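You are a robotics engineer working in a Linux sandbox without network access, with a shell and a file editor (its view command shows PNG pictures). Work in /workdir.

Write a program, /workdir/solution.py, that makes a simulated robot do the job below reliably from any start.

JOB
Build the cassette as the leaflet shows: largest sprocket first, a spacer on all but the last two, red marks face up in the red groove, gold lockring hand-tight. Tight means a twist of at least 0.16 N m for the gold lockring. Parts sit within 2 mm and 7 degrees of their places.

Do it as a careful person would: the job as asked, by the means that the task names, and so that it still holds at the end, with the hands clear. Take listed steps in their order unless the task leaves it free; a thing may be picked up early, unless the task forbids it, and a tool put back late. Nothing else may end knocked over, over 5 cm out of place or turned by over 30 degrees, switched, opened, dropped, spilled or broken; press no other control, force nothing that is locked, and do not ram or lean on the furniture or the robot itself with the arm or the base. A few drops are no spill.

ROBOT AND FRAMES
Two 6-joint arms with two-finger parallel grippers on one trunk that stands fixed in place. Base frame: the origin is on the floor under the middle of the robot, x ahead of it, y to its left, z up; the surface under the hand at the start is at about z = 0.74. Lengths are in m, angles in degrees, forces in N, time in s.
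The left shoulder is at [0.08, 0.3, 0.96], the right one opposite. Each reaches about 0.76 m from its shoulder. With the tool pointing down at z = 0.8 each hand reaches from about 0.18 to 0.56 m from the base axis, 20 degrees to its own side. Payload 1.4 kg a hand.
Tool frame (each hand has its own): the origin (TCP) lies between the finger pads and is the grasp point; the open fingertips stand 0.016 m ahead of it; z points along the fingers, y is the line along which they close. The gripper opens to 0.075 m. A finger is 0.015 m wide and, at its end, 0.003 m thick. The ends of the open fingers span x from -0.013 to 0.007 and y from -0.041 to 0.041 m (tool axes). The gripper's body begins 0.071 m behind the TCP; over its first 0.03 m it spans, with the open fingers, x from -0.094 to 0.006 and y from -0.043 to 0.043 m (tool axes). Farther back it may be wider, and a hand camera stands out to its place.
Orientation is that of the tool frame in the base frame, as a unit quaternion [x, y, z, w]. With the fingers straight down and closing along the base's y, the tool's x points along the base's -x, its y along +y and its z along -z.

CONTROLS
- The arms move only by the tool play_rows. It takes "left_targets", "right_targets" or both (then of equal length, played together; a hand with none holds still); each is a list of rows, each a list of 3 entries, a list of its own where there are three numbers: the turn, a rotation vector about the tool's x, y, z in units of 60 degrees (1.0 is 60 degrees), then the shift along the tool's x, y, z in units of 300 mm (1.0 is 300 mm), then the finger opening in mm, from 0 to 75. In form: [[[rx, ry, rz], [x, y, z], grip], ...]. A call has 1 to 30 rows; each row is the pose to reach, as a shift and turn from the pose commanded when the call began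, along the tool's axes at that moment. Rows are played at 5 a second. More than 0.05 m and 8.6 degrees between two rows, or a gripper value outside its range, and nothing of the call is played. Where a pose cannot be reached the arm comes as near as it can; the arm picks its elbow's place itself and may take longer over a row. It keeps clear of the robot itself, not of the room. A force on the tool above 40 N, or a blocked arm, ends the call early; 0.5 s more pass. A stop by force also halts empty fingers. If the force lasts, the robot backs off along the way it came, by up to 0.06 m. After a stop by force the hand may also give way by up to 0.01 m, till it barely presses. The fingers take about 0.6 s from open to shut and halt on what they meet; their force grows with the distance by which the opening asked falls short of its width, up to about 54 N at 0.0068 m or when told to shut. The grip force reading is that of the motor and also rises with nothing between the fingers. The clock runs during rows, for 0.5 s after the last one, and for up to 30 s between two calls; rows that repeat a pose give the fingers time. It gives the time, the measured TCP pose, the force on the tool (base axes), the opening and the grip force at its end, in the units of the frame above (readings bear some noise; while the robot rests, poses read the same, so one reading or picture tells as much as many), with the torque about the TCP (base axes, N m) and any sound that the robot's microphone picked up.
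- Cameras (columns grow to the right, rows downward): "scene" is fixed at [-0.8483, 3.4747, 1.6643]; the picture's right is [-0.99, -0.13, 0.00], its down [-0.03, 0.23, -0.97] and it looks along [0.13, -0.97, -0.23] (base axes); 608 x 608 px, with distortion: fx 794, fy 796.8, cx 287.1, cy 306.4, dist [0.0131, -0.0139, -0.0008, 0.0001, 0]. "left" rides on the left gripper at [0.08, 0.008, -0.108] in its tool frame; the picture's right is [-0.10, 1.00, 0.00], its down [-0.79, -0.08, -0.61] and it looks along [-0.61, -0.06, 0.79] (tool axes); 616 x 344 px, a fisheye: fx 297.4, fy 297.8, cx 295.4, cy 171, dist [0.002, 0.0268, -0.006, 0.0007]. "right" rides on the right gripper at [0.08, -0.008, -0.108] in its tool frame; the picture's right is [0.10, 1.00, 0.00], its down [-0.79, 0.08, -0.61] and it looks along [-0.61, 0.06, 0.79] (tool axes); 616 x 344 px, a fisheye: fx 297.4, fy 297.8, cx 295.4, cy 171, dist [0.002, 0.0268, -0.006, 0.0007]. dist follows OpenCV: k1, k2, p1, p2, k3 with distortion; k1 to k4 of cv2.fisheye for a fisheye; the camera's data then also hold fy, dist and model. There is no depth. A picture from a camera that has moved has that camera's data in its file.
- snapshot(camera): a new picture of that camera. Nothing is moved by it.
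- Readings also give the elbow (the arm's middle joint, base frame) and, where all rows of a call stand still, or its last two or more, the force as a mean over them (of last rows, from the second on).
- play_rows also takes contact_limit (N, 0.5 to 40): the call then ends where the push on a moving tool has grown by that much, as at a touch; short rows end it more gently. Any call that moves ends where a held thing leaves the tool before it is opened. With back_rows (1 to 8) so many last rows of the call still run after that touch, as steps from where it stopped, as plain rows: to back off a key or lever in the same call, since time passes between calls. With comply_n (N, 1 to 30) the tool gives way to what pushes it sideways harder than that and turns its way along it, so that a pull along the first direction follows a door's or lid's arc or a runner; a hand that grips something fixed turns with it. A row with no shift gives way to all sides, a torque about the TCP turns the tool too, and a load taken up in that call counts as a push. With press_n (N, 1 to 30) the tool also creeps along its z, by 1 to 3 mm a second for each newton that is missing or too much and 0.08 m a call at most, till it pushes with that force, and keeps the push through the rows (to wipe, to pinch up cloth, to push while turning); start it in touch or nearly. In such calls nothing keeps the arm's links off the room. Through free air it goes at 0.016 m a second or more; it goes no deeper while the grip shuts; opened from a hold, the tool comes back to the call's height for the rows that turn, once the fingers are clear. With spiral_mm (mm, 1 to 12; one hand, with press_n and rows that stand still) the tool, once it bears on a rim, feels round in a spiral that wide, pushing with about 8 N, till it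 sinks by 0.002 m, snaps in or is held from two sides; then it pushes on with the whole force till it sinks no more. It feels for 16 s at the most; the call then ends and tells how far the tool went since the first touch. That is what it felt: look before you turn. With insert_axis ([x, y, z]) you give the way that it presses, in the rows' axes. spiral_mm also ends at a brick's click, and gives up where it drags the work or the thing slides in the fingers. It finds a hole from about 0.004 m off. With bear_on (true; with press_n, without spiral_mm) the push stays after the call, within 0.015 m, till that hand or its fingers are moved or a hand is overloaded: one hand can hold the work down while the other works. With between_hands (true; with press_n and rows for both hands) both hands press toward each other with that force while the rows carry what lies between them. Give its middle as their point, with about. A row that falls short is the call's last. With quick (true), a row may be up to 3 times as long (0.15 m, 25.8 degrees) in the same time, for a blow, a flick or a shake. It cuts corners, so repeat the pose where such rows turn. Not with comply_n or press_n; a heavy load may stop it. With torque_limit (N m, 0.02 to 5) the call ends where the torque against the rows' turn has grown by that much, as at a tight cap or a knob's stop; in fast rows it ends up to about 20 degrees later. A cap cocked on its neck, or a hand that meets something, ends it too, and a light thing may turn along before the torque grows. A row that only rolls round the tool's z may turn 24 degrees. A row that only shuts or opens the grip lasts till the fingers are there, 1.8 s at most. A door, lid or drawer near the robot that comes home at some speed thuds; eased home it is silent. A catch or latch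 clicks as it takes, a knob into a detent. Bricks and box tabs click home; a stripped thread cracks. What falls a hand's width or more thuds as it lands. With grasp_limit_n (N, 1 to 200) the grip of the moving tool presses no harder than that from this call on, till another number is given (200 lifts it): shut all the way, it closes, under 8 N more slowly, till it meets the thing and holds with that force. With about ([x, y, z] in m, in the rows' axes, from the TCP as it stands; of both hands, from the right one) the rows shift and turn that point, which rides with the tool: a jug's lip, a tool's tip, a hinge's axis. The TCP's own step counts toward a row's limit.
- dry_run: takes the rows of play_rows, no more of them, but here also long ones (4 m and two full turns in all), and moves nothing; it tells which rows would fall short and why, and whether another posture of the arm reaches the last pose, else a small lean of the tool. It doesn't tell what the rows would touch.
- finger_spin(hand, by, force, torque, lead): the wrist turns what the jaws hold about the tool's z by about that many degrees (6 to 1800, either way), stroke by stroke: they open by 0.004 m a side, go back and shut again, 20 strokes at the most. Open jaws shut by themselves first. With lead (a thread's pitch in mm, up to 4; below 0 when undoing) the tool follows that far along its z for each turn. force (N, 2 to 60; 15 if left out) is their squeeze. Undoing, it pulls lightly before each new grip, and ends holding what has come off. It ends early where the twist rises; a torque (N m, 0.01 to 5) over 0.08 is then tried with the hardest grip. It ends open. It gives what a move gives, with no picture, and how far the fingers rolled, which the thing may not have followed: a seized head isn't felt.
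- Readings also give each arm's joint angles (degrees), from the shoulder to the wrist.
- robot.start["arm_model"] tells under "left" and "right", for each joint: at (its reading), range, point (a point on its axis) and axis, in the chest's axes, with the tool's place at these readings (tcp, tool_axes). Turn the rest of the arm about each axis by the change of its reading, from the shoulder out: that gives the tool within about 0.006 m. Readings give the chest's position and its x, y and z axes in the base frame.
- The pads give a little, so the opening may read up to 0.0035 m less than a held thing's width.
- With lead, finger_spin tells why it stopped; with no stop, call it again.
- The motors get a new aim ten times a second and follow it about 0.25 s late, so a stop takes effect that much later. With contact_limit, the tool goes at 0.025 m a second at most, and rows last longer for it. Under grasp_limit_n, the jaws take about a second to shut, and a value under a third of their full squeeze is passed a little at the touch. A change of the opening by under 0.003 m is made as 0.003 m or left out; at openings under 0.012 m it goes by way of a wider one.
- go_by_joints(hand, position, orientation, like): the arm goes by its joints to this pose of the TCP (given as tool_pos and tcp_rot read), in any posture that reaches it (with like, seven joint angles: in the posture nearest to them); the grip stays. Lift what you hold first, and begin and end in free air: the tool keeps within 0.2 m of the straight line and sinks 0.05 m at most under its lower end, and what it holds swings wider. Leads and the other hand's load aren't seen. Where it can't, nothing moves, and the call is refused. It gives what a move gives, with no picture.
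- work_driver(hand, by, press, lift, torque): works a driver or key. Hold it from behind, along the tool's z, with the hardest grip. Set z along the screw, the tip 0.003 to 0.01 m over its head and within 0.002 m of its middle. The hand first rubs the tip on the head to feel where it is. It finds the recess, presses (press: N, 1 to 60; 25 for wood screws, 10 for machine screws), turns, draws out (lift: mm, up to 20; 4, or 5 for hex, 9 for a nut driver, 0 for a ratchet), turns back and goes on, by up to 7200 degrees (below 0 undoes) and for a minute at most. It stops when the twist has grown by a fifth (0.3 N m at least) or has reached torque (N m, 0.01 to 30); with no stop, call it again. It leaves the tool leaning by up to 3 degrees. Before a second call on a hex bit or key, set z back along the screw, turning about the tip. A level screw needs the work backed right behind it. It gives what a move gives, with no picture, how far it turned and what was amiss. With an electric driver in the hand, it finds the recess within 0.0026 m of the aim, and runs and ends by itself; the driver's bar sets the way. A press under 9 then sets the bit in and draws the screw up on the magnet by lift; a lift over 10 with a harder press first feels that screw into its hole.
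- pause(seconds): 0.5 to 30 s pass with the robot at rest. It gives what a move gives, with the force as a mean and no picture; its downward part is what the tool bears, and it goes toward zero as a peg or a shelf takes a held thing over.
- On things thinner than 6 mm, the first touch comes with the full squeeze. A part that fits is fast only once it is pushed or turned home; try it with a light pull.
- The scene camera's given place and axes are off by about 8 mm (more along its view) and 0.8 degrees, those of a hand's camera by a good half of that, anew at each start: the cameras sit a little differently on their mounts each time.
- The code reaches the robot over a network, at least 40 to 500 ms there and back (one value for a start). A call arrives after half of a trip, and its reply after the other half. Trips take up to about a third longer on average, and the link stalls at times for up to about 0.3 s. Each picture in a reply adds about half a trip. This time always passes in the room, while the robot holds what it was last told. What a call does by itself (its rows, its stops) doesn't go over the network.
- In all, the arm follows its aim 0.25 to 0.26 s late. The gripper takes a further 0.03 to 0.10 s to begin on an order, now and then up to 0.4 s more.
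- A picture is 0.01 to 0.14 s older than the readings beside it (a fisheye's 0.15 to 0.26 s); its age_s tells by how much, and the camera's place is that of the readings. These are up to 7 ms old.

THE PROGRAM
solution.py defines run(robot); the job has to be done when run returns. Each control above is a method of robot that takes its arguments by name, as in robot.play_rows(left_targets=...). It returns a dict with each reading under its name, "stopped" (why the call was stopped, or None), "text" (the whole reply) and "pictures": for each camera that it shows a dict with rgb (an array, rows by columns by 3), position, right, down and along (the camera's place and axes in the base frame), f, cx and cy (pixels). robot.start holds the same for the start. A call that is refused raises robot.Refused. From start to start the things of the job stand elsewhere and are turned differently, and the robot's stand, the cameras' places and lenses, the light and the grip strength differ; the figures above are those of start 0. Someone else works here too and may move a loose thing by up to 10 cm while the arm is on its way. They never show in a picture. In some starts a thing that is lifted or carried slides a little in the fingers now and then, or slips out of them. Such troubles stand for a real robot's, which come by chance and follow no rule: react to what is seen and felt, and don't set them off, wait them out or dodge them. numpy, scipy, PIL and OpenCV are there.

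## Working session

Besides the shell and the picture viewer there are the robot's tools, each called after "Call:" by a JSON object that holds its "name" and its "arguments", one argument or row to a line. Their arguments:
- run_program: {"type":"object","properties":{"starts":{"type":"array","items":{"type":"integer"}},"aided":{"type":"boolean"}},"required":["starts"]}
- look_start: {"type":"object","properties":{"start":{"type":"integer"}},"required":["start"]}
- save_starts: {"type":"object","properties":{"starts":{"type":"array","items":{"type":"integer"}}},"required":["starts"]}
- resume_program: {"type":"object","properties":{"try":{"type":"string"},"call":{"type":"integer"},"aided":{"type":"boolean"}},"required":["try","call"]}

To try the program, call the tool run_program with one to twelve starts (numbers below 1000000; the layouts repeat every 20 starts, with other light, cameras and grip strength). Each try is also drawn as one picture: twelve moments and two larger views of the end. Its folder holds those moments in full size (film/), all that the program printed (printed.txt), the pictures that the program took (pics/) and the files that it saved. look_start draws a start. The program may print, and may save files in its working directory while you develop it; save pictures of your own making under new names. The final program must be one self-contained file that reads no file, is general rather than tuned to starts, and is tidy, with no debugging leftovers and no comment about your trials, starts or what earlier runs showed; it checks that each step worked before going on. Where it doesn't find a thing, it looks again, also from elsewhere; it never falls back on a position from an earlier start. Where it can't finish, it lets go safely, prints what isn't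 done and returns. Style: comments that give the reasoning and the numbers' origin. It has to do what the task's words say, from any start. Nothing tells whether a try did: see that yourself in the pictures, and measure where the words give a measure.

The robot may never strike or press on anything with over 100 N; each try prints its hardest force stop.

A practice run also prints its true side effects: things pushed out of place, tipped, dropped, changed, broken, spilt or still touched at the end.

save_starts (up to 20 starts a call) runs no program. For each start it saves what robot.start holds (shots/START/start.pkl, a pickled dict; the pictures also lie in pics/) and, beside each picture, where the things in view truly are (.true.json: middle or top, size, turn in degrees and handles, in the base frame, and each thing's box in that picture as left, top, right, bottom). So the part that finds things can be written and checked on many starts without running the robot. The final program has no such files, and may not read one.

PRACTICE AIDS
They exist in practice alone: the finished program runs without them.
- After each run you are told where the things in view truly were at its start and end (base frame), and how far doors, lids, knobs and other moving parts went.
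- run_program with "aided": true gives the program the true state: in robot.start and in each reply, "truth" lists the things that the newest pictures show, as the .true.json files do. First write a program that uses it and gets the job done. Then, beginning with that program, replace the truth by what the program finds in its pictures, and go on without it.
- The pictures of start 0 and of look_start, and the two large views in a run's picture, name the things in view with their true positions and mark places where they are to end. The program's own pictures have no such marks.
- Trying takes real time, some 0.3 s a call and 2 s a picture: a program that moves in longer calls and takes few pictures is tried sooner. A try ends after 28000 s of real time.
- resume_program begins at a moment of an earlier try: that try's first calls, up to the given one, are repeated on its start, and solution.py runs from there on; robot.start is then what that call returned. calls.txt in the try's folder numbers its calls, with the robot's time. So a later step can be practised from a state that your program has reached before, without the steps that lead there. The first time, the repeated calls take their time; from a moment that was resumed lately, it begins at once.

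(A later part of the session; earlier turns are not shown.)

```bash
cd /workdir; ls; ls dev | head -100; wc -l solution.py dev/solution_034.py dev/final.py
```

```text
dev
pics
runs
shots
solution.py
src
start0
view
__pycache__
cal1.py
calls.py
cock.py
cuts.py
dbg.py
dead.py
dead2.py
dead3.py
design.py
dn.py
ed.py
fake.py
fake2.py
fake3.py
fake4.py
fake5.py
final.py
fing.py
fit0.py
fits.py
held.py
hook.py
inject.py
kin.py
lagt.py
lay.py
lg.sh
lib0.py
loc0.py
loc1.py
map0.py
map1.py
map2.py
mk.py
montage.py
names.py
near.py
old12
old13
old14
old15
old16
old9
peg.py
peg2.py
probe2.py
rec.py
replay.py
seat.py
seat2.py
see.py
sol.py
sol_batch.py
sol_drops.py
sol_full.py
sol_rec.py
solution_033.py
solution_034.py
sp.py
stiff.py
t_common.py
t_drag.py
touch.py
vis.py
    27 solution.py
  2519 dev/solution_034.py
  2596 dev/final.py
  5142 total
```

```bash
cd /workdir; cat src/l_rescue.py; tail -120 dev/t_drag.py
```

```text
# ---------------------------------------------------------------------------
# When a part has slipped: find it, pick it up, and pass it from hand to hand
# ---------------------------------------------------------------------------

def sighted(bench, picture, part, outline, face, span, tilt, count=90):
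    """Score and pose of a part's face that lies about as given, turned by half a tooth at most."""
    random, pitch = bench.room.random, 360 / max(part.teeth, 1)
    guesses = [face @ pose(random.normal(size=3) * (0, 0, 4), random.normal(size=3) * (tilt, tilt, 0))
               @ pose(turn=random.uniform(-0.5, 0.5) * pitch * (part.teeth > 0) * UP) for _ in range(count)]
    score, found = hunt(picture, outline, guesses, span, (5, 5, 8, 5, 5, 5 if part.teeth else 0.01))
    if part.teeth:
        # Real teeth don't fit half a tooth farther on; other edges do.
        score -= max(0, matched(picture, outline, found @ pose(turn=pitch / 2 * UP), 0)[0])
    if part.name == "lockring" and not golden(picture, found):
        score = 0
    return score, found


def levelled(part, face):
    """A picture tells a smooth ring's tilt only to about 10 degrees; within that, it lies flat."""
    return frame(face[:3, 3], UP, face[:3, 0]) if not part.teeth and face[2, 2] > np.cos(np.radians(11)) else face


def whiteness(picture, face):
    """A ring's lightness over the board's: 0.3 for a spacer, up to 1 where it gleams, 2 for the foot of an empty peg."""
    return lightness(picture, face, SPACER_MIDDLE) / max(lightness(picture, face, SPACER_RADIUS + 5), 1)


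def spot(bench, picture, part):
    """Score and pose of the likeliest place on the board for a lost part."""
    floor, eye = bench.floor(), picture.camera[:3, 3]
    corners = BOARD_LOW - (20, 25), BOARD_HIGH + (40, 25)       # a part may hang over the edge
    if part.name == "lockring":
        patches = [picture.on_level(rim, floor[2, 3] + 8) for rim in picture.rims(picture.goldness() > 0.4, 40)]
        rings = [pose(patch.mean(0)) for patch in patches if 14 < norm(patch - patch.mean(0), axis=1).mean() < 25]
        return float(len(rings) > 0), min(rings, key=lambda ring: norm(ring[:3, 3] - eye), default=None)
    if part.teeth:
        guesses = jagged_rings(picture, pitch_radius(part.teeth), floor, *corners)
    else:
        guesses = smooth_rings(picture, part.plain, floor @ pose(part.thickness / 2 * UP), *corners)

    def new(guess):
        """What lies in line with a thing of the same look, or with the stack, is that thing."""
        sights = lookalikes(bench, part, dark=not part.teeth and whiteness(picture, guess) < 0.6) - eye
        return norm(np.cross(sights, unit(guess[:3, 3] - eye)), axis=1).min() > 12

    fresh = []
    for guess in filter(new, guesses):
        if len(fresh) < 8 and all(norm(difference(guess, other) * (1, 1, 0, 0.6, 0.6, 0)) > 15 for other in fresh):
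            fresh.append(guess)
    results = [sighted(bench, picture, part, part.plain, guess, 8, 3) for guess in fresh]
    return max((result for result in results if new(result[1])), key=lambda result: result[0], default=(0, None))


def lookalikes(bench, part, dark):
    board = bench.board
    if not part.teeth:
        # An empty peg has a spacer's outline, but it isn't dark.
        pegs = bench.spacers + board.pegs[SPACERS:] if dark else board.pegs
        return placed(board.hub, pegs + [board.lockring, (0, 0, bench.top)])
    racked = [board.marks[teeth] - MARK_RADIUS * UP for teeth in bench.racked if teeth != part.teeth]
    return placed(board.hub, racked + [board.pegs[-1]] * (part.teeth != SMALLEST) + [(0, 0, bench.top)])


def examine(bench, part, face):
    """A part's pose from a close look at one of its faces; None if it isn't there."""
    if part.name == "lockring":
        # Its two faces look alike from straight above. From aslant, the collar shows on the underside.
        shoulder = bench.nearer(placed(inverse(bench.board.hub), face[:3, 3])).points[0]
        picture = bench.scan(face[:3, 3], 150, unit(UP + 0.6 * unit(shoulder - face[:3, 3])))
        (score, face), turn = max(((sighted(bench, picture, part, outline, face, 20, 18, 400), turn) for outline, turn
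                                   in ((part.plain, np.eye(4)), (part.under, part.flip))), key=lambda entry: entry[0][0])
        note(picture, part.plain if turn[2, 2] > 0 else part.under, face)  #D
        say("close", round(score, 2), turn[2, 2], face[:3, 2:].T.ravel(), lies(part))  #D
        return levelled(part, face) @ turn if score > 0.45 else None
    picture = bench.scan(face[:3, 3], max(160, 3.6 * part.radius), unit(UP + face[:3, 2]))
    score, face = sighted(bench, picture, part, part.plain, face, 16, 3, 200)
    note(picture, part.plain, face)  #D
    say("close", round(score, 2), face[:3, 2:].T.ravel(), lies(part))  #D
    if not part.teeth:
        own, *others = norm((placed(bench.board.hub, [part.peg] + bench.spacers) - face[:3, 3])[:, :2], axis=1)
        # Back over its own peg it may sit there or be cocked, so the pick from the peg has every other try.
        if own < 8 and part.mishaps % 2 or min(others, default=99) < 25 or whiteness(picture, face) > 1.1:
            return None
    return right_way_up(picture, part, face) if score > 0.5 else None


def right_way_up(picture, part, face):
    """A sprocket's or a spacer's pose from that of the face which the picture shows."""
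    if not part.teeth:
        return levelled(part, face)
    marked = with_mark(picture, part, face)
    part.marked = marked is not None
    return marked if part.marked else by_bore(picture, part, face) @ part.flip


def locate(bench, part, near):
    """The pose of a part that lies or leans on the board, searching outward from a place; None if it isn't there."""
    places = placed(bench.floor(), [(x, y, 0) for x in (-140, 20) for y in (-250, -90, 90, 250)])
    for place in sorted(places, key=lambda place: norm((place - near)[:2])):
        score, face = spot(bench, bench.scan(place, 270), part)
        say("spotted", round(score, 2), None if face is None else face[:3, 2:].T.ravel())  #D
        where = examine(bench, part, face) if score > 0.3 else None
        if where is not None:
            return where
    return None


def look_at_hub(bench, part):
    """Tells whether a part that was lost at the hub has dropped into its place, and if it lies
    across the top of the hub instead, its pose."""
    picture = bench.scan(bench.board.hub[:3, 3], 165)
    hub = bench.board.see_hub(picture)
    if hub is not None and seated(bench, part, picture, hub):
        return True, None
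    return False, across_hub(bench, picture, part, bench.board.hub if hub is None else hub)


def across_hub(bench, picture, part, hub):
    """The pose of a part that is caught on the top of the hub; None if the picture shows none."""
    # It hangs down, by up to 45 degrees, on the side to which it has slid.
    guesses = [hub @ pose((part.thickness - tilt / 4) * UP + tilt / 4 * level(side), tilt * level(side + 90))
               for side in range(0, 360, 45) for tilt in (8, 22, 36)]
    results = [sighted(bench, picture, part, part.plain, guess, 35, 5, 25) for guess in guesses]
    for score, face in sorted(results, key=lambda result: -result[0]):
        local = inverse(hub) @ face
        # The dark top of the hub is nearly as wide as a spacer, but no ring of that size is dark all round.
        dark = part.name != "spacer" or (np.percentile(along_ring(picture, face, SPACER_MIDDLE), 85)
                                         < 0.65 * lightness(picture, hub, SPACER_RADIUS + 3))
        if score > 0.5 and local[2, 3] > -9 and local[:2, 2] @ local[:2, 3] > -1 and dark:
            say("on top", round(score, 2), difference(face, hub))  #D
            return right_way_up(picture, part, face)
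    say("not on top", round(max(result[0] for result in results), 2))  #D
    return None


def leeway(bench, arm, where, hold, others, load=None):
    """The least room, in mm, that the arm has on its way into a hold, and -99 if it can't reach."""
    postures = []
    for step in hold.steps[::-1]:
        postures.append(reach(arm, where @ step, 2.5))
        if postures[-1] is None:
            return -99
    own = spheres(arm, np.array(postures), load, hold.opening)
    return min(bench.room.from_boxes(own, hold.lands).min(), apart(own, others, BERTH).min(), 2 * arm.from_stops(postures))


def between(one, opening, hold):
    """The room that a hand at the pose `one` leaves another hand on its way into a hold of the same part."""
    first, second = hand_spheres(opening), hand_spheres(hold.opening)
    steps = np.array([placed(step, second[:, :3]) for step in hold.steps])
    return apart((steps, second[:, 3]), (placed(one, first[:, :3]), first[:, 3]), BERTH, len(HAND)).min()


def ready_after(bench, arm, part, hold):
    """Whether the arm can bring the part onto the hub with this hold."""
    return hold.final and (not part.teeth or abs(azimuth(hold.grip[:3, 2])) < 65 and serves(bench, arm, part, hold.grip))


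def final_holds(bench, arm, part):
    """The holds that serve this arm at the hub, the likest to its usual grip first."""
    usual = usual_grip(bench, arm, part)
    good = [hold for hold in holds(part) if ready_after(bench, arm, part, hold)]
    return sorted(good, key=lambda hold: norm(difference(hold.grip, usual)[3:]))


def approach(bench, arm, part, where, hold, span):
    """Go to the first step of a hold and see from there how the part truly lies."""
    arm.grip = hold.opening
    bench.go(arm, where @ hold.steps[0], 12)
    picture, outline = arm.look(), part.plain if hold.face[2, 2] > 0 else part.under
    score, face = sighted(bench, picture, part, outline, where @ hold.face, span, 3, 150)
    note(picture, outline, face)  #D
    say("approach", round(score, 2), difference(face @ hold.face, where))  #D
    if score < 0.3:
        raise Trouble(f"the {part.name} isn't where it was thought to be")
    marked = with_mark(picture, part, face) if part.teeth else None
    if marked is not None:
        part.marked = True
        return marked
    if not part.marked and hold.face[2, 2] > 0:
        return face @ part.flip         # the mark was looked for on the wrong face
    return face @ hold.face


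def take(arm, part, where, hold, lying):
    """Go on into the hold and shut the fingers. Returns the grip."""
    *way, tool = [where @ step for step in hold.steps[1:]]
    back = unit(way[-1][:3, 3] - tool[:3, 3])
    arm.slide(*map(arm.led, way), speed=12)
    if lying and hold.lands:
        # A thin part is only caught if the fingertips bear on the board; where it stands clear, they go deeper.
        arm.land(tool, back)
        tool = moved(tool, min(difference(arm.true(), tool)[:3] @ back, 0) * back)
    else:
        arm.lower_to(tool, 2, back)
    arm.set_grip(hold.shut)
    say("taken", arm.opening, round(hold.width, 1), arm.squeeze, difference(arm.true(), where @ hold.grip))  #D
    if not arm.holds() or arm.opening > hold.width + 5:
        raise Trouble(f"the {part.name} isn't in the fingers")
    grip = inverse(where) @ tool
    if hold.lands and not part.rim_hold:
        # The outer finger may have passed over the rim, into a window.
        grip = moved(grip, unit(grip[:3, 1] * (grip[:3, 1] @ grip[:3, 3])) * (arm.opening - hold.width) / 2)
    return grip


def note_hold(bench, arm, part, hold, grip):
    if hold.final and not part.teeth:
        # A round part has no direction of its own, and a spacer has no top.
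        grip = hold.face @ grip
        grip = pose(turn=(azimuth(usual_grip(bench, arm, part)[:3, 2]) - azimuth(grip[:3, 2])) * UP) @ grip
    bench.carry(part, arm, grip, part.marked and ready_after(bench, arm, part, hold))


def best_hold(bench, part, where):
    """Room, arm and hold for a lying part: with most room, and the shortest way on to a grip for the hub."""
    options = []
    for arm in bench.arms.values():
        other = bench.other(arm)
        others, finals = spheres(other, other.joints), final_holds(bench, other, part)[:4]
        for hold in holds(part, True):
            tool, normal = where @ hold.grip, (where @ hold.face)[:3, 2]
            if normal[2] < 0 or tool[2, 2] > 0.1 or tool[:3, 2] @ unit(tool[:3, 3] - arm.points[0]) < 0:
                continue
            room = leeway(bench, arm, where, hold, others)
            if room < 1 or reach(arm, moved(tool, 30 * UP), 2) is None:
                continue
            if ready_after(bench, arm, part, hold):
                prospect = 20
            elif part.name == "spacer":
                prospect = 0
            else:
                prospect = max((min(between(hold.grip, hold.opening, final), 10) - 3 * rank
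                                for rank, final in enumerate(finals)), default=0)
            # With a finger in the bore, the grip is the surer the more upright the hand stands.
            slant = (hold.lands and hold.width < part.radius) * (1 + normal @ tool[:3, 2])
            # Chance keeps a hold that has failed from being chosen again and again.
            chance = 3 * bench.room.random.normal()
            options.append((2 * min(room, 12) + max(prospect, -25) - 60 * slant + chance, room, arm, hold))
    say("best_hold", len(options))  #D
    return max(options, key=lambda option: option[0], default=(0, 0, None, None))[1:]


def room_round(bench, part, places, height):
    """For a part that lies flat at each of these places: its distances from the two nearest things, up to that height."""
    rises = np.linspace(2, height, 10)[:, None] * UP
    gaps = bench.room.from_boxes((places[..., None, :] + rises, np.full(len(rises), part.radius)))
    return np.sort(np.delete(gaps, list(bench.room.boxes).index("board"), -1), -1)[..., :2]


def ways_out(bench, part, start):
    """Straight ways over the board that lead a part to more room, and the merit of each."""
    ways = np.array([length * level(bearing) for length in (20, 35, 50, 70, 100) for bearing in range(0, 360, 15)])
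    # Led by its bore, the part swings round what stands up to 10 mm in its way, but it would wedge between two things.
    beside = np.minimum(room_round(bench, part, start + np.linspace(0, 1, 15)[:, None, None] * ways, 10), 10).sum(-1)
    # A hand needs room up to the height of the stack, and no more than 20 mm of it.
    height = bench.board.hub[2, 3] - BODY_LENGTH - start[2]
    gains = np.minimum(room_round(bench, part, start + ways, height)[:, 0], 20) - room_round(bench, part, start, height)[0]
    ends = placed(inverse(bench.board.hub), start + ways)[:, :2]
    on_board = ((ends > BOARD_LOW + 20) & (ends < BOARD_HIGH - 20)).all(1)
    good = on_board & (gains > 6) & (beside.min(0) > np.minimum(beside[0], 0) - 1.5)
    return sorted(zip((gains - norm(ways, axis=1) / 10)[good], ways[good]), key=lambda entry: -entry[0])


def drag(bench, part, where):
    """Put the shut fingertips into a lying part's bore and draw it to more room. Tells whether there was a way."""
    random, middle = bench.room.random, placed(where, -part.thickness / 2 * UP)
    start, normal = np.r_[middle[:2], bench.floor()[2, 3]], where[:3, 2] * np.sign(where[2, 2])
    ways, options = ways_out(bench, part, start)[:8], []
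    for arm in bench.arms.values() if ways else ():
        others = spheres(bench.other(arm), bench.other(arm).joints)
        for _ in range(600):
            merit, way = ways[random.integers(len(ways))]
            tool = hand_pose((0, 0, 0), *random.uniform((-120, 35, -110), (120, 90, 110)))
            if tool[:3, 2] @ normal > -0.55 or tool[:3, 2] @ unit(start - arm.points[0]) < 0.2:
                continue
            # The tips go down to the board, but into the narrow lockring only as deep as its flange.
            corners = placed(tool, [(x, y, TIP_Z) for x in (-8, PAD_CORNER[0]) for y in (-3, 3)])
            low = moved(tool, start + max(part.thickness - FLANGE, 0) * UP - np.r_[corners[:, :2].mean(0), corners[:, 2].min()])
            # They begin a little ahead of the middle, if need be on top of the peg that the part rests on,
            # and have to cross 12 mm of the bore before they take the part along.
            rise, ahead = random.choice((0, PEG_HEIGHT + 3)), unit(way)
            tool, end = moved(low, 5 * ahead + rise * UP), moved(low, way + 12 * ahead)
            steps = [moved(tool, 22 * UP) @ pose(-25 * UP), moved(tool, 22 * UP), tool, moved(end, 22 * UP), end]
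            room = leeway(bench, arm, np.eye(4), Hold(steps, tool, None, 0, None, None, False, True), others)
            if room > 2:
                options.append((2 * min(room, 12) + merit - rise, arm, steps, way))
    say("drag", len(ways), len(options), placed(inverse(bench.board.hub), start))  #D
    if not options:
        return False
    _, arm, (entry, above, tool, _, end), way = max(options, key=lambda option: option[0])
    say("dragging", arm.side, way, round(tool[2, 3] - end[2, 3]), tool[:3, 2], tool[:3, 0], round(max(o[0] for o in options)))  #D
    arm.grip = 0
    bench.go(arm, entry, 12)
    arm.slide(arm.led(above))
    arm.land(tool, UP)
    say("landed", difference(arm.true(), tool), arm.force)  #D
    # The board itself begins to slide at about 14 N.
    down = moved(tool, (end[2, 3] - tool[2, 3]) * UP + 4 * unit(way))
    arm.try_slide(*[arm.led(moved(step, -2 * UP)) for step in (down, end)], speed=4, contact_limit=9)
    say("dragged", difference(arm.true(), end), arm.force, arm.stopped)  #D
    part.lost_at = middle + way
    out = moved(arm.true(), 22 * UP - 6 * unit(way))
    arm.slide(out, out @ pose(-25 * UP), speed=6)
    return True


def pick_up(bench, part, where):
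    for arm in bench.arms.values():
        bench.park(arm)
    room, arm, hold = best_hold(bench, part, where)
    say("pick_up", round(room), part.fumbled, hold and (arm.side, hold.lands, hold.final, hold.face[2, 2], round(hold.width), part.marked, (where @ hold.grip)[:3, 2]))  #D
    # The arms' places are good to some 5 mm, so a hold with less room is a last resort. So is one on a spacer
    # that rests on something, since a smooth ring looks alike whether it leans toward the camera or away.
    resting = part.name == "spacer" and room_round(bench, part, np.r_[where[:2, 3], bench.floor()[2, 3]], 10)[0] < -3
    if (room < 5 or resting or part.fumbled) and drag(bench, part, where):
        part.fumbled = False
        raise Trouble(f"the {part.name} had to be drawn into the open")
    if hold is None:
        raise Trouble(f"the {part.name} lies where no hand can take it")
    part.fumbled = True
    found = approach(bench, arm, part, where, hold, 20)
    if norm(difference(found, where)[3:]) > 25:
        raise Trouble(f"the {part.name} lies otherwise than it seemed")
    face = levelled(part, found @ hold.face)
    excess = face[2, 3] - bench.floor()[2, 3] - part.thickness
    if part.name == "spacer" and face[2, 2] > 0.999 and excess < 12:
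        # The height of the board is known better than a picture tells the distance of so small a ring.
        sight = face[:3, 3] - (arm.true() @ arm.mount)[:3, 3]
        face = moved(face, -sight * excess / sight[2])
    grip = take(arm, part, face @ hold.face, hold, True)
    held = arm.true()
    arm.slide(moved(held, 35 * UP), speed=3)
    if not arm.holds() or difference(arm.true(), held)[2] < 15:
        raise Trouble(f"the {part.name} doesn't come up with the fingers")
    part.fumbled = False
    note_hold(bench, arm, part, hold, grip)


def meeting(bench, part, choice):
    """A posture for the arm that holds the part, and the hold, of those given, that the other hand can take there.
    The meeting is in front of the hub and low over the board, so that a part that slips stays on it."""
    holder, taker, random = part.arm, bench.other(part.arm), bench.room.random
    best, found = (-np.inf, None, None), 0
    for _ in range(6000 if choice else 0):
        hold = choice[random.integers(len(choice))]
        place = random.uniform((-160, -130, -60), (-50, 130, 50))
        where = bench.board.hub @ pose(place, Rotation.random(random_state=random).as_rotvec(degrees=True))
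        tools = where @ part.grip, where @ hold.grip
        # Hands that point up, or not away from their shoulders, aren't worth solving for.
        if any(tool[2, 2] > 0.1 or tool[:3, 2] @ unit(tool[:3, 3] - arm.points[0]) < 0.35
               for arm, tool in zip((holder, taker), tools)):
            continue
        posture = reach(holder, tools[0], 5)
        if posture is None:
            continue
        own = spheres(holder, posture, opening=holder.opening + RELEASE)
        room = leeway(bench, taker, where, hold, own)
        if room < 2 or reach(holder, tools[0] @ pose(-45 * UP), 2) is None:
            continue
        room = min(room, bench.room.gaps(holder, posture)[0] - 10, 2 * holder.from_stops(posture))
        # The part's weight should not twist it between either pair of pads.
        twist = sum(abs(np.cross(where[:3, 3] - tool[:3, 3], UP) @ tool[:3, 1]) for tool in tools)
        if room >= 2:
            best = max(best, (min(room, 16) - twist / 8 - where[2, 3] / 30, posture, hold), key=lambda entry: entry[0])
            found += 1
        if found == 12:
            break
    say("meeting", len(choice), found, _ if choice else 0, best[0])  #D
    return best[1:]


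def hand_over(bench, part):
    """Let the other hand take the part: in a hold for the hub if the holder leaves room for one, else in one that
    makes that room. If its look shows that the plan was wrong, the part stays where it is, better known."""
    holder, taker = part.arm, bench.other(part.arm)
    bench.park(taker)

    def room_for(hold):
        # Till the mark has been seen, the look has to show the face that should bear it.
        return between(part.grip, holder.opening + RELEASE, hold) if part.marked or hold.face[2, 2] > 0 else -99

    finals = [hold for hold in final_holds(bench, taker, part) if room_for(hold) > 2]
    posture, hold = meeting(bench, part, finals[:1])
    if hold is None:
        posture, hold = meeting(bench, part, finals[1:6])
    if hold is None:
        aims = final_holds(bench, holder, part)[:4]
        others = [hold for hold in holds(part) if (hold.width > part.radius or not hold.lands) and room_for(hold) > 2]
        others.sort(key=lambda hold: -min(room_for(hold), max(between(hold.grip, hold.opening, aim) for aim in aims)))
        posture, hold = meeting(bench, part, others[:10])
    if hold is None:
        raise Trouble(f"the hands find no way to pass the {part.name}")
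    bench.room.travel(holder, posture, 15, 30)
    expected = part.in_hand()
    say("hand_over", holder.side, hold.final, hold.lands, hold.face[2, 2], round(azimuth(hold.grip[:3, 2])), expected[:3, 2:].T.ravel(), holder.true()[:3, 2], (expected @ hold.grip)[:3, 2])  #D
    where = approach(bench, taker, part, expected, hold, 35)
    bench.carry(part, holder, inverse(where) @ holder.true(), False)
    if norm(difference(where, expected)[3:]) > 25 or leeway(bench, taker, where, hold, spheres(holder, holder.joints)) < -3:
        return
    grip = take(taker, part, where, hold, False)
    holder.set_grip(min(holder.opening + RELEASE, OPEN))
    note_hold(bench, taker, part, hold, grip)
    holder.slide(holder.true() @ pose(-45 * UP), speed=6)
    if not taker.holds():
        raise Trouble(f"the {part.name} fell between the hands")
    bench.park(holder)


def set_down(bench, part):
    """Lay the held part on a free spot of the board and let go."""
    arm, other, floor, random = part.arm, bench.other(part.arm), bench.floor(), bench.room.random
    bench.park(other)
    rim = placed(inverse(part.grip), np.vstack([part.radius * level(np.arange(0, 360, 20)), [-part.thickness * UP]]))
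    options = []
    for _ in range(1500):
        place = placed(floor, random.uniform((-150, -250, 0), (0, 250, 0)))
        tool = hand_pose(place, *random.uniform((-90, 35, -110), (90, 90, 110)))
        tool = moved(tool, (floor[2, 3] + 2 - placed(tool, np.vstack([rim, PAD_CORNER]))[:, 2].min()) * UP)
        hold = Hold([moved(tool, 45 * UP), tool], tool, None, arm.opening + RELEASE, None, None, False, True)
        room = leeway(bench, arm, np.eye(4), hold, spheres(other, other.joints), part.spheres())
        # The flatter it is laid, the less it topples.
        options.append((min(room, 15) + 20 * abs((tool @ inverse(part.grip))[2, 2]) - 50 * (room < 1), tool))
    tool = max(options, key=lambda option: option[0])[1]
    bench.go(arm, moved(tool, 45 * UP), 12)
    arm.try_slide(arm.led(tool), speed=4)
    bench.carry(part)
    arm.set_grip(min(arm.opening + RELEASE, OPEN))
    arm.slide(arm.true() @ pose(-45 * UP), speed=6)
    bench.park(arm)
import sys;sys.path.insert(0,'/workdir/dev')
import rec,sol,hook,numpy as np
from sol import *
def job(r):
    t=r.start['time']
    run=min(RUNS,key=lambda k:abs(RUNS[k]-t))
    bench,_=rec.thaw(r,run,'done11');hook.hook(r)
    for a in bench.arms.values():a.read(r.start)
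    sol.ATTEMPTS=45;spots=list(SPOTS[run])
    def mount(bench,part):
        if not spots:return put_on(bench,part)
        a=part.arm;place=placed(bench.floor(),spots.pop(0));bench.park(bench.other(a))
        where=roomiest_turn(bench,a,part,place-22*UP,part.grip)
        bench.go(a,moved(where@part.grip,22*UP),12)
        g=a.grip;a.set_grip(50);r.say('DROP',placed(inverse(bench.board.hub),part.in_hand()[:3,3]));a.set_grip(g)
        part.mishaps=0
        raise Trouble('injected drop')
    part=spacer();part.peg=bench.spacers.pop()
    def pr(*a):
        if part.mishaps>8:raise SystemError('stuck')
    sol.print=pr
    try:add(bench,part,pick_spacer,mount);print('done')
    except Trouble as e:print('gave up',e,len(spots))
def T(run,n):return float([l for l in open(f'/workdir/runs/{run}/calls.txt') if l.split()[0]==str(n)][0].split()[1])
RUNS={'033_start113':T('033_start113',340),'033_start114':T('033_start114',347)}
SPOTS={'033_start113':[(14,-97,50),(-28,-98,50),(20,-122,55),(8,-100,55)],'033_start114':[(-42,-100,50),(16,-95,50),(-100,-100,55),(-20,-104,55)]}
def run(robot):rec.main(robot,job,1900)
```

Call:
{"name": "resume_program", "arguments": {
  "try": "033_start113",
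  "call": 340,
  "aided": true
}}

```text
start 113: the program ran to its end; ended at 1595 s after 201 calls; force stops 1, the hardest at 40 N; side effects: none; picture: runs/036_start113/film.png
truly, at the start (base frame, m): thirty-two-tooth sprocket middle [0.536, 0.215, 0.822], turned -90.0 degrees; cassette spacer middle [0.346, 0.092, 0.763], turned -90.0 degrees; twenty-eight-tooth sprocket middle [0.516, -0.275, 0.814], turned -90.0 degrees; cassette spacer middle [0.421, 0.092, 0.763], turned -90.0 degrees; twenty-four-tooth sprocket middle [0.466, 0.215, 0.806], turned -90.0 degrees; cassette spacer middle [0.496, 0.092, 0.763], turned -90.0 degrees; twenty-one-tooth sprocket middle [0.436, -0.275, 0.8], turned -90.0 degrees; cassette spacer middle [0.346, -0.152, 0.763], turned -90.0 degrees; eighteen-tooth sprocket middle [0.401, 0.214, 0.795], turned -90.0 degrees; cassette spacer middle [0.421, -0.152, 0.763], turned -90.0 degrees; sixteen-tooth sprocket middle [0.361, -0.277, 0.791], turned -90.0 degrees; cassette spacer middle [0.496, -0.152, 0.763], turned -90.0 degrees; fourteen-tooth sprocket middle [0.341, 0.213, 0.787], turned -90.0 degrees; twelve-tooth sprocket middle [0.356, 0.012, 0.764], turned -90.0 degrees; gold lockring middle [0.356, -0.072, 0.764], turned -90.0 degrees; red t-shirt middle [0.458, -0.576, 0.77], its own corners (two of the hem, then the upper outer ends) [[0.551, -0.503, 0.743], [0.414, -0.539, 0.742], [0.418, -0.559, 0.754], [0.541, -0.587, 0.741]], the middle of its top edge [0.398, -0.611, 0.745], 19% lying open
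truly, at the end (base frame, m): thirty-two-tooth sprocket middle [0.501, -0.03, 0.885], turned 89.0 degrees; twenty-eight-tooth sprocket middle [0.501, -0.03, 0.89], turned 90.0 degrees; twenty-four-tooth sprocket middle [0.501, -0.03, 0.894], turned 90.0 degrees; twenty-one-tooth sprocket middle [0.501, -0.03, 0.899], turned 90.0 degrees; eighteen-tooth sprocket middle [0.501, -0.03, 0.904], turned 90.0 degrees; sixteen-tooth sprocket middle [0.501, -0.03, 0.908], turned 90.0 degrees; cassette spacer middle [0.501, -0.03, 0.911], turned 53.0 degrees; fourteen-tooth sprocket middle [0.341, 0.213, 0.787], turned -90.0 degrees; twelve-tooth sprocket middle [0.357, 0.014, 0.764], turned 89.0 degrees; gold lockring middle [0.356, -0.072, 0.764], turned -90.0 degrees; hub stand middle [0.501, -0.03, 0.835], turned -90.0 degrees; cassette parts board middle [0.446, -0.03, 0.758], turned -90.0 degrees; cassette leaflet middle [0.716, -0.03, 0.873], turned -90.0 degrees
done
calls 541 real 1109 cpu 127
```

```bash
cd /workdir; W=170 dev/lg.sh 036 0 9999 "DROP|TROUBLE|pick_up|drag|landed|taken|STOPPED|SEATED" | head -70; cat dev/lg.sh
```

```text
#!/bin/bash
# lg.sh RUN [from call] [to call] [grep]
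grep '^\[[0-9]' /workdir/runs/$1/log.txt | awk -F'[][]' -v a=${2:-0} -v b=${3:-99999} '$2>=a && $2<=b' | grep -E "${4:-.}" | sed 's/array//g;s/  */ /g;s/\[ /[/g;s/\(\.[0-9][0-9]\)[0-9]*/\1/g' | cut -c1-${W:-170}grep: /workdir/runs/036/log.txt: No such file or directory
```

```bash
cd /workdir; W=170 dev/lg.sh 036_start113 0 9999 "DROP|TROUBLE|pick_up|drag|landed|taken|STOPPED|SEATED" | head -70; ls runs/036_start113
```

```text
[354] DROP [12.99 -97.64 -114.3 ]
[355] TROUBLE injected drop None
[364] pick_up 3 False ('right', True, False, np.float64(1.0), 4, True, ([0.22, 0.47, -0.85]))
[364] drag 8 43 [5.9 -106.21 -167. ]
[364] dragging right [50. 0. 0.] 16 [0.32 0.65 -0.69] [0.65 -0.68 -0.33] 40
[369] landed [0.2 0.3 -3.61 0.15 -0.01 -0.03] [0. 0.6 1.2]
[370] dragged [-0.16 0.06 -1.91 -0.4 -0.41 -0.15] [-0.7 -0.3 0.1] None
[371] TROUBLE the spacer had to be drawn into the open None
[379] pick_up 5 False ('right', True, True, np.float64(1.0), 42, True, ([-0.03, 0.71, -0.71]))
[379] drag 0 0 [54.24 -110.44 -167. ]
[385] taken 38.6 42.0 42.5 [1.74 0.92 -0.18 0.26 -0.72 0.12]
[388] DROP [-28.15 -98.52 -118.31]
[389] TROUBLE injected drop None
[397] pick_up 3 False ('right', True, False, np.float64(1.0), 42, True, ([0.02, 0.8 , -0.6 ]))
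[397] drag 1 80 [-28.87 -89.02 -167. ]
[397] dragging right [-67.61 18.12 0. ] 0 [0.47 0.31 -0.83] [-0.81 0.53 -0.26] 32
[402] landed [1.08 0.35 -2.65 0.11 -0.3 -0. ] [-0.3 -0.7 0.1]
[403] dragged [5.17 0.98 -3.11 0.2 -1.01 -0.13] [0.8 -0.2 0.8] None
[404] TROUBLE the spacer had to be drawn into the open None
[412] pick_up 17 False ('right', True, False, np.float64(1.0), 4, True, ([-0.11, 0.18, -0.98]))
[418] taken 0.8 4.4 54.2 [1.71 0.89 -1.45 0.25 -0.38 0.19]
[435] pick_up 16 False ('right', True, True, np.float64(1.0), 42, True, ([0.15, 0.69, -0.71]))
[441] taken 38.5 42.0 42.8 [1.45 0.81 -1.94 0.25 -0.34 0.12]
[444] DROP [20.61 -122.3 -110.18]
[445] TROUBLE injected drop None
[453] pick_up 7 False ('right', True, True, np.float64(1.0), 42, True, ([0.09, 0.57, -0.82]))
[453] drag 8 56 [22.87 -118.77 -167. ]
[453] dragging right [35. 0. 0.] 0 [0.2 0. -0.98] [-0.98 0.05 -0.2 ] 45
[457] landed [1.69 0.15 -1.26 -0.01 -0.22 -0.2 ] [-0.9 0.7 1. ]
[458] dragged [-0.13 1.9 -0.8 0.06 -0.22 0.33] [-3. 0. 0.7] None
[459] TROUBLE the spacer had to be drawn into the open None
[467] pick_up 9 False ('right', True, True, np.float64(1.0), 42, True, ([-0.03, 0.71, -0.71]))
[474] taken 38.6 42.0 42.6 [1.55 1.22 -0.46 0.34 -0.51 0.07]
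[477] DROP [8.1 -100.77 -112.07]
[478] TROUBLE injected drop None
[487] pick_up 0 False None
[487] drag 8 13 [9.35 -92.38 -167. ]
[487] dragging right [48.3 -12.94 0. ] 0 [0.28 0.56 -0.78] [-0.7 -0.44 -0.57] 31
[493] landed [0.13 1.91 -0.5 0.5 -0.64 0.07] [0.2 0.3 2.4]
[494] dragged [-4.01 3.41 -2.14 1.09 0.63 0.47] [-2.2 -0.4 0.8] None
[495] TROUBLE the spacer had to be drawn into the open None
[503] pick_up 21 False ('right', True, False, np.float64(1.0), 4, True, ([0.2 , -0.05, -0.98]))
[510] STOPPED stopped in row 1 (right hand): the force on the tool passed its limit at 40 N (the readings are from after the stop); the commanded pose is now the measured
[510] taken 0.0 4.4 41.0 [3.28 3.85 4.59 0.71 -1. 0.09]
[510] TROUBLE the spacer isn't in the fingers None
[520] pick_up 3 True ('right', True, True, np.float64(1.0), 42, True, ([-0.03, 0.71, -0.71]))
[520] drag 0 0 [48.91 -101.07 -167. ]
[527] taken 38.5 42.0 42.6 [1.72 0.24 -0.61 0.3 -0.25 -0.15]
[541] SEATED spacer 0.46 [('cassette spa', [0.0, 0.0, -8.0], 53.0, 0)]
calls.txt
film
film.png
log.pkl
log.txt
pics
printed.txt
solution.py
```

```bash
cd /workdir; W=220 dev/lg.sh 036_start113 494 528 | grep -v close | head -40; sed -n '/^50[3-9] \|^51[01] /p' runs/036_start113/calls.txt | cut -c1-260; grep -n "def land" -A32 src/*.py | cut -c1-170
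```

```text
[494] dragged [-4.01 3.41 -2.14 1.09 0.63 0.47] [-2.2 -0.4 0.8] None
[495] TROUBLE the spacer had to be drawn into the open None
[497] STATE t497
[497] scan [516.96 -107.26 755.96] 0 273
[499] spotted 0.82 [0.05 0.01 1. 543.73 -119.13 759.78]
[499] scan [543.73 -119.13 759.78] 0 166
[503] best_hold 29
[503] pick_up 21 False ('right', True, False, np.float64(1.0), 4, True, ([0.2 , -0.05, -0.98]))
[505] approach 0.85 [-2.53 1.25 3.53 -0.03 -3.19 -0.01]
[510] NEWKEY stops so far 1, the hardest at 40 N
[510] STOPPED stopped in row 1 (right hand): the force on the tool passed its limit at 40 N (the readings are from after the stop); the commanded pose is now the measured one time: 1502.8
[510] taken 0.0 4.4 41.0 [3.28 3.85 4.59 0.71 -1. 0.09]
[510] TROUBLE the spacer isn't in the fingers None
[511] NEWKEY stops so far 1, the hardest at 40 N
[512] NEWKEY stops so far 1, the hardest at 40 N
[513] NEWKEY stops so far 1, the hardest at 40 N
[514] NEWKEY stops so far 1, the hardest at 40 N
[514] STATE t514
[514] scan [516.96 -107.26 755.96] 0 271
[515] NEWKEY stops so far 1, the hardest at 40 N
[516] spotted 0.8 [-0.01 -0.06 1. 544.69 -113.25 760.38]
[516] scan [544.69 -113.25 760.38] 1 160
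[517] NEWKEY stops so far 1, the hardest at 40 N
[519] NEWKEY stops so far 1, the hardest at 40 N
[520] NEWKEY stops so far 1, the hardest at 40 N
[520] best_hold 29
[520] pick_up 3 True ('right', True, True, np.float64(1.0), 42, True, ([-0.03, 0.71, -0.71]))
[520] drag 0 0 [48.91 -101.07 -167. ]
[521] NEWKEY stops so far 1, the hardest at 40 N
[522] approach 0.77 [-2.13 4.34 1.82 0.49 -0.42 0. ]
[523] NEWKEY stops so far 1, the hardest at 40 N
[524] NEWKEY stops so far 1, the hardest at 40 N
[525] NEWKEY stops so far 1, the hardest at 40 N
[526] NEWKEY stops so far 1, the hardest at 40 N
[527] NEWKEY stops so far 1, the hardest at 40 N
[527] taken 38.5 42.0 42.6 [1.72 0.24 -0.61 0.3 -0.25 -0.15]
[528] NEWKEY stops so far 1, the hardest at 40 N
[528] route 2 115 109 [9.31 392.24 3.23]
503 1481.2 s go_by_joints
504 1491.2 s play_rows
505 1491.5 s snapshot
506 1494.1 s play_rows
507 1496.2 s play_rows
508 1499.1 s play_rows
509 1501.6 s play_rows
510 1502.8 s play_rows
511 1503.9 s go_by_joints
src/b_arm.py:238:    def land(self, goal, back):
src/b_arm.py-239-        """Come down from the side `back` till the fingertips bear lightly on what is at the goal."""
src/b_arm.py-240-        self.lower_to(moved(goal, 8 * back), 1.8, back)
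src/b_arm.py-241-        aim = self.led(moved(goal, -4 * back))
src/b_arm.py-242-        self.slide(aim, speed=3)
src/b_arm.py-243-        for _ in range(2):
src/b_arm.py-244-            # Pressed down, the tips of a dipping hand slide ahead; the next aim allows for that.
src/b_arm.py-245-            miss = difference(goal, self.true())[:3]
src/b_arm.py-246-            rise = miss @ back
src/b_arm.py-247-            if norm(miss - rise * back) < 2.5:
src/b_arm.py-248-                break
src/b_arm.py-249-            aim = moved(aim, miss - (rise + min(rise, 0) / 2) * back)
src/b_arm.py-250-            self.slide(moved(aim, 14 * back), aim, speed=4)
src/b_arm.py-251-
src/b_arm.py-252-    def set_grip(self, opening):
src/b_arm.py-253-        self.grip = opening
src/b_arm.py-254-        self.follow([self.command], rest=5)
src/b_arm.py-255-
src/b_arm.py-256-    def look(self):
src/b_arm.py-257-        return Picture(self, self.robot.snapshot(camera=self.side)["pictures"][self.side])
```

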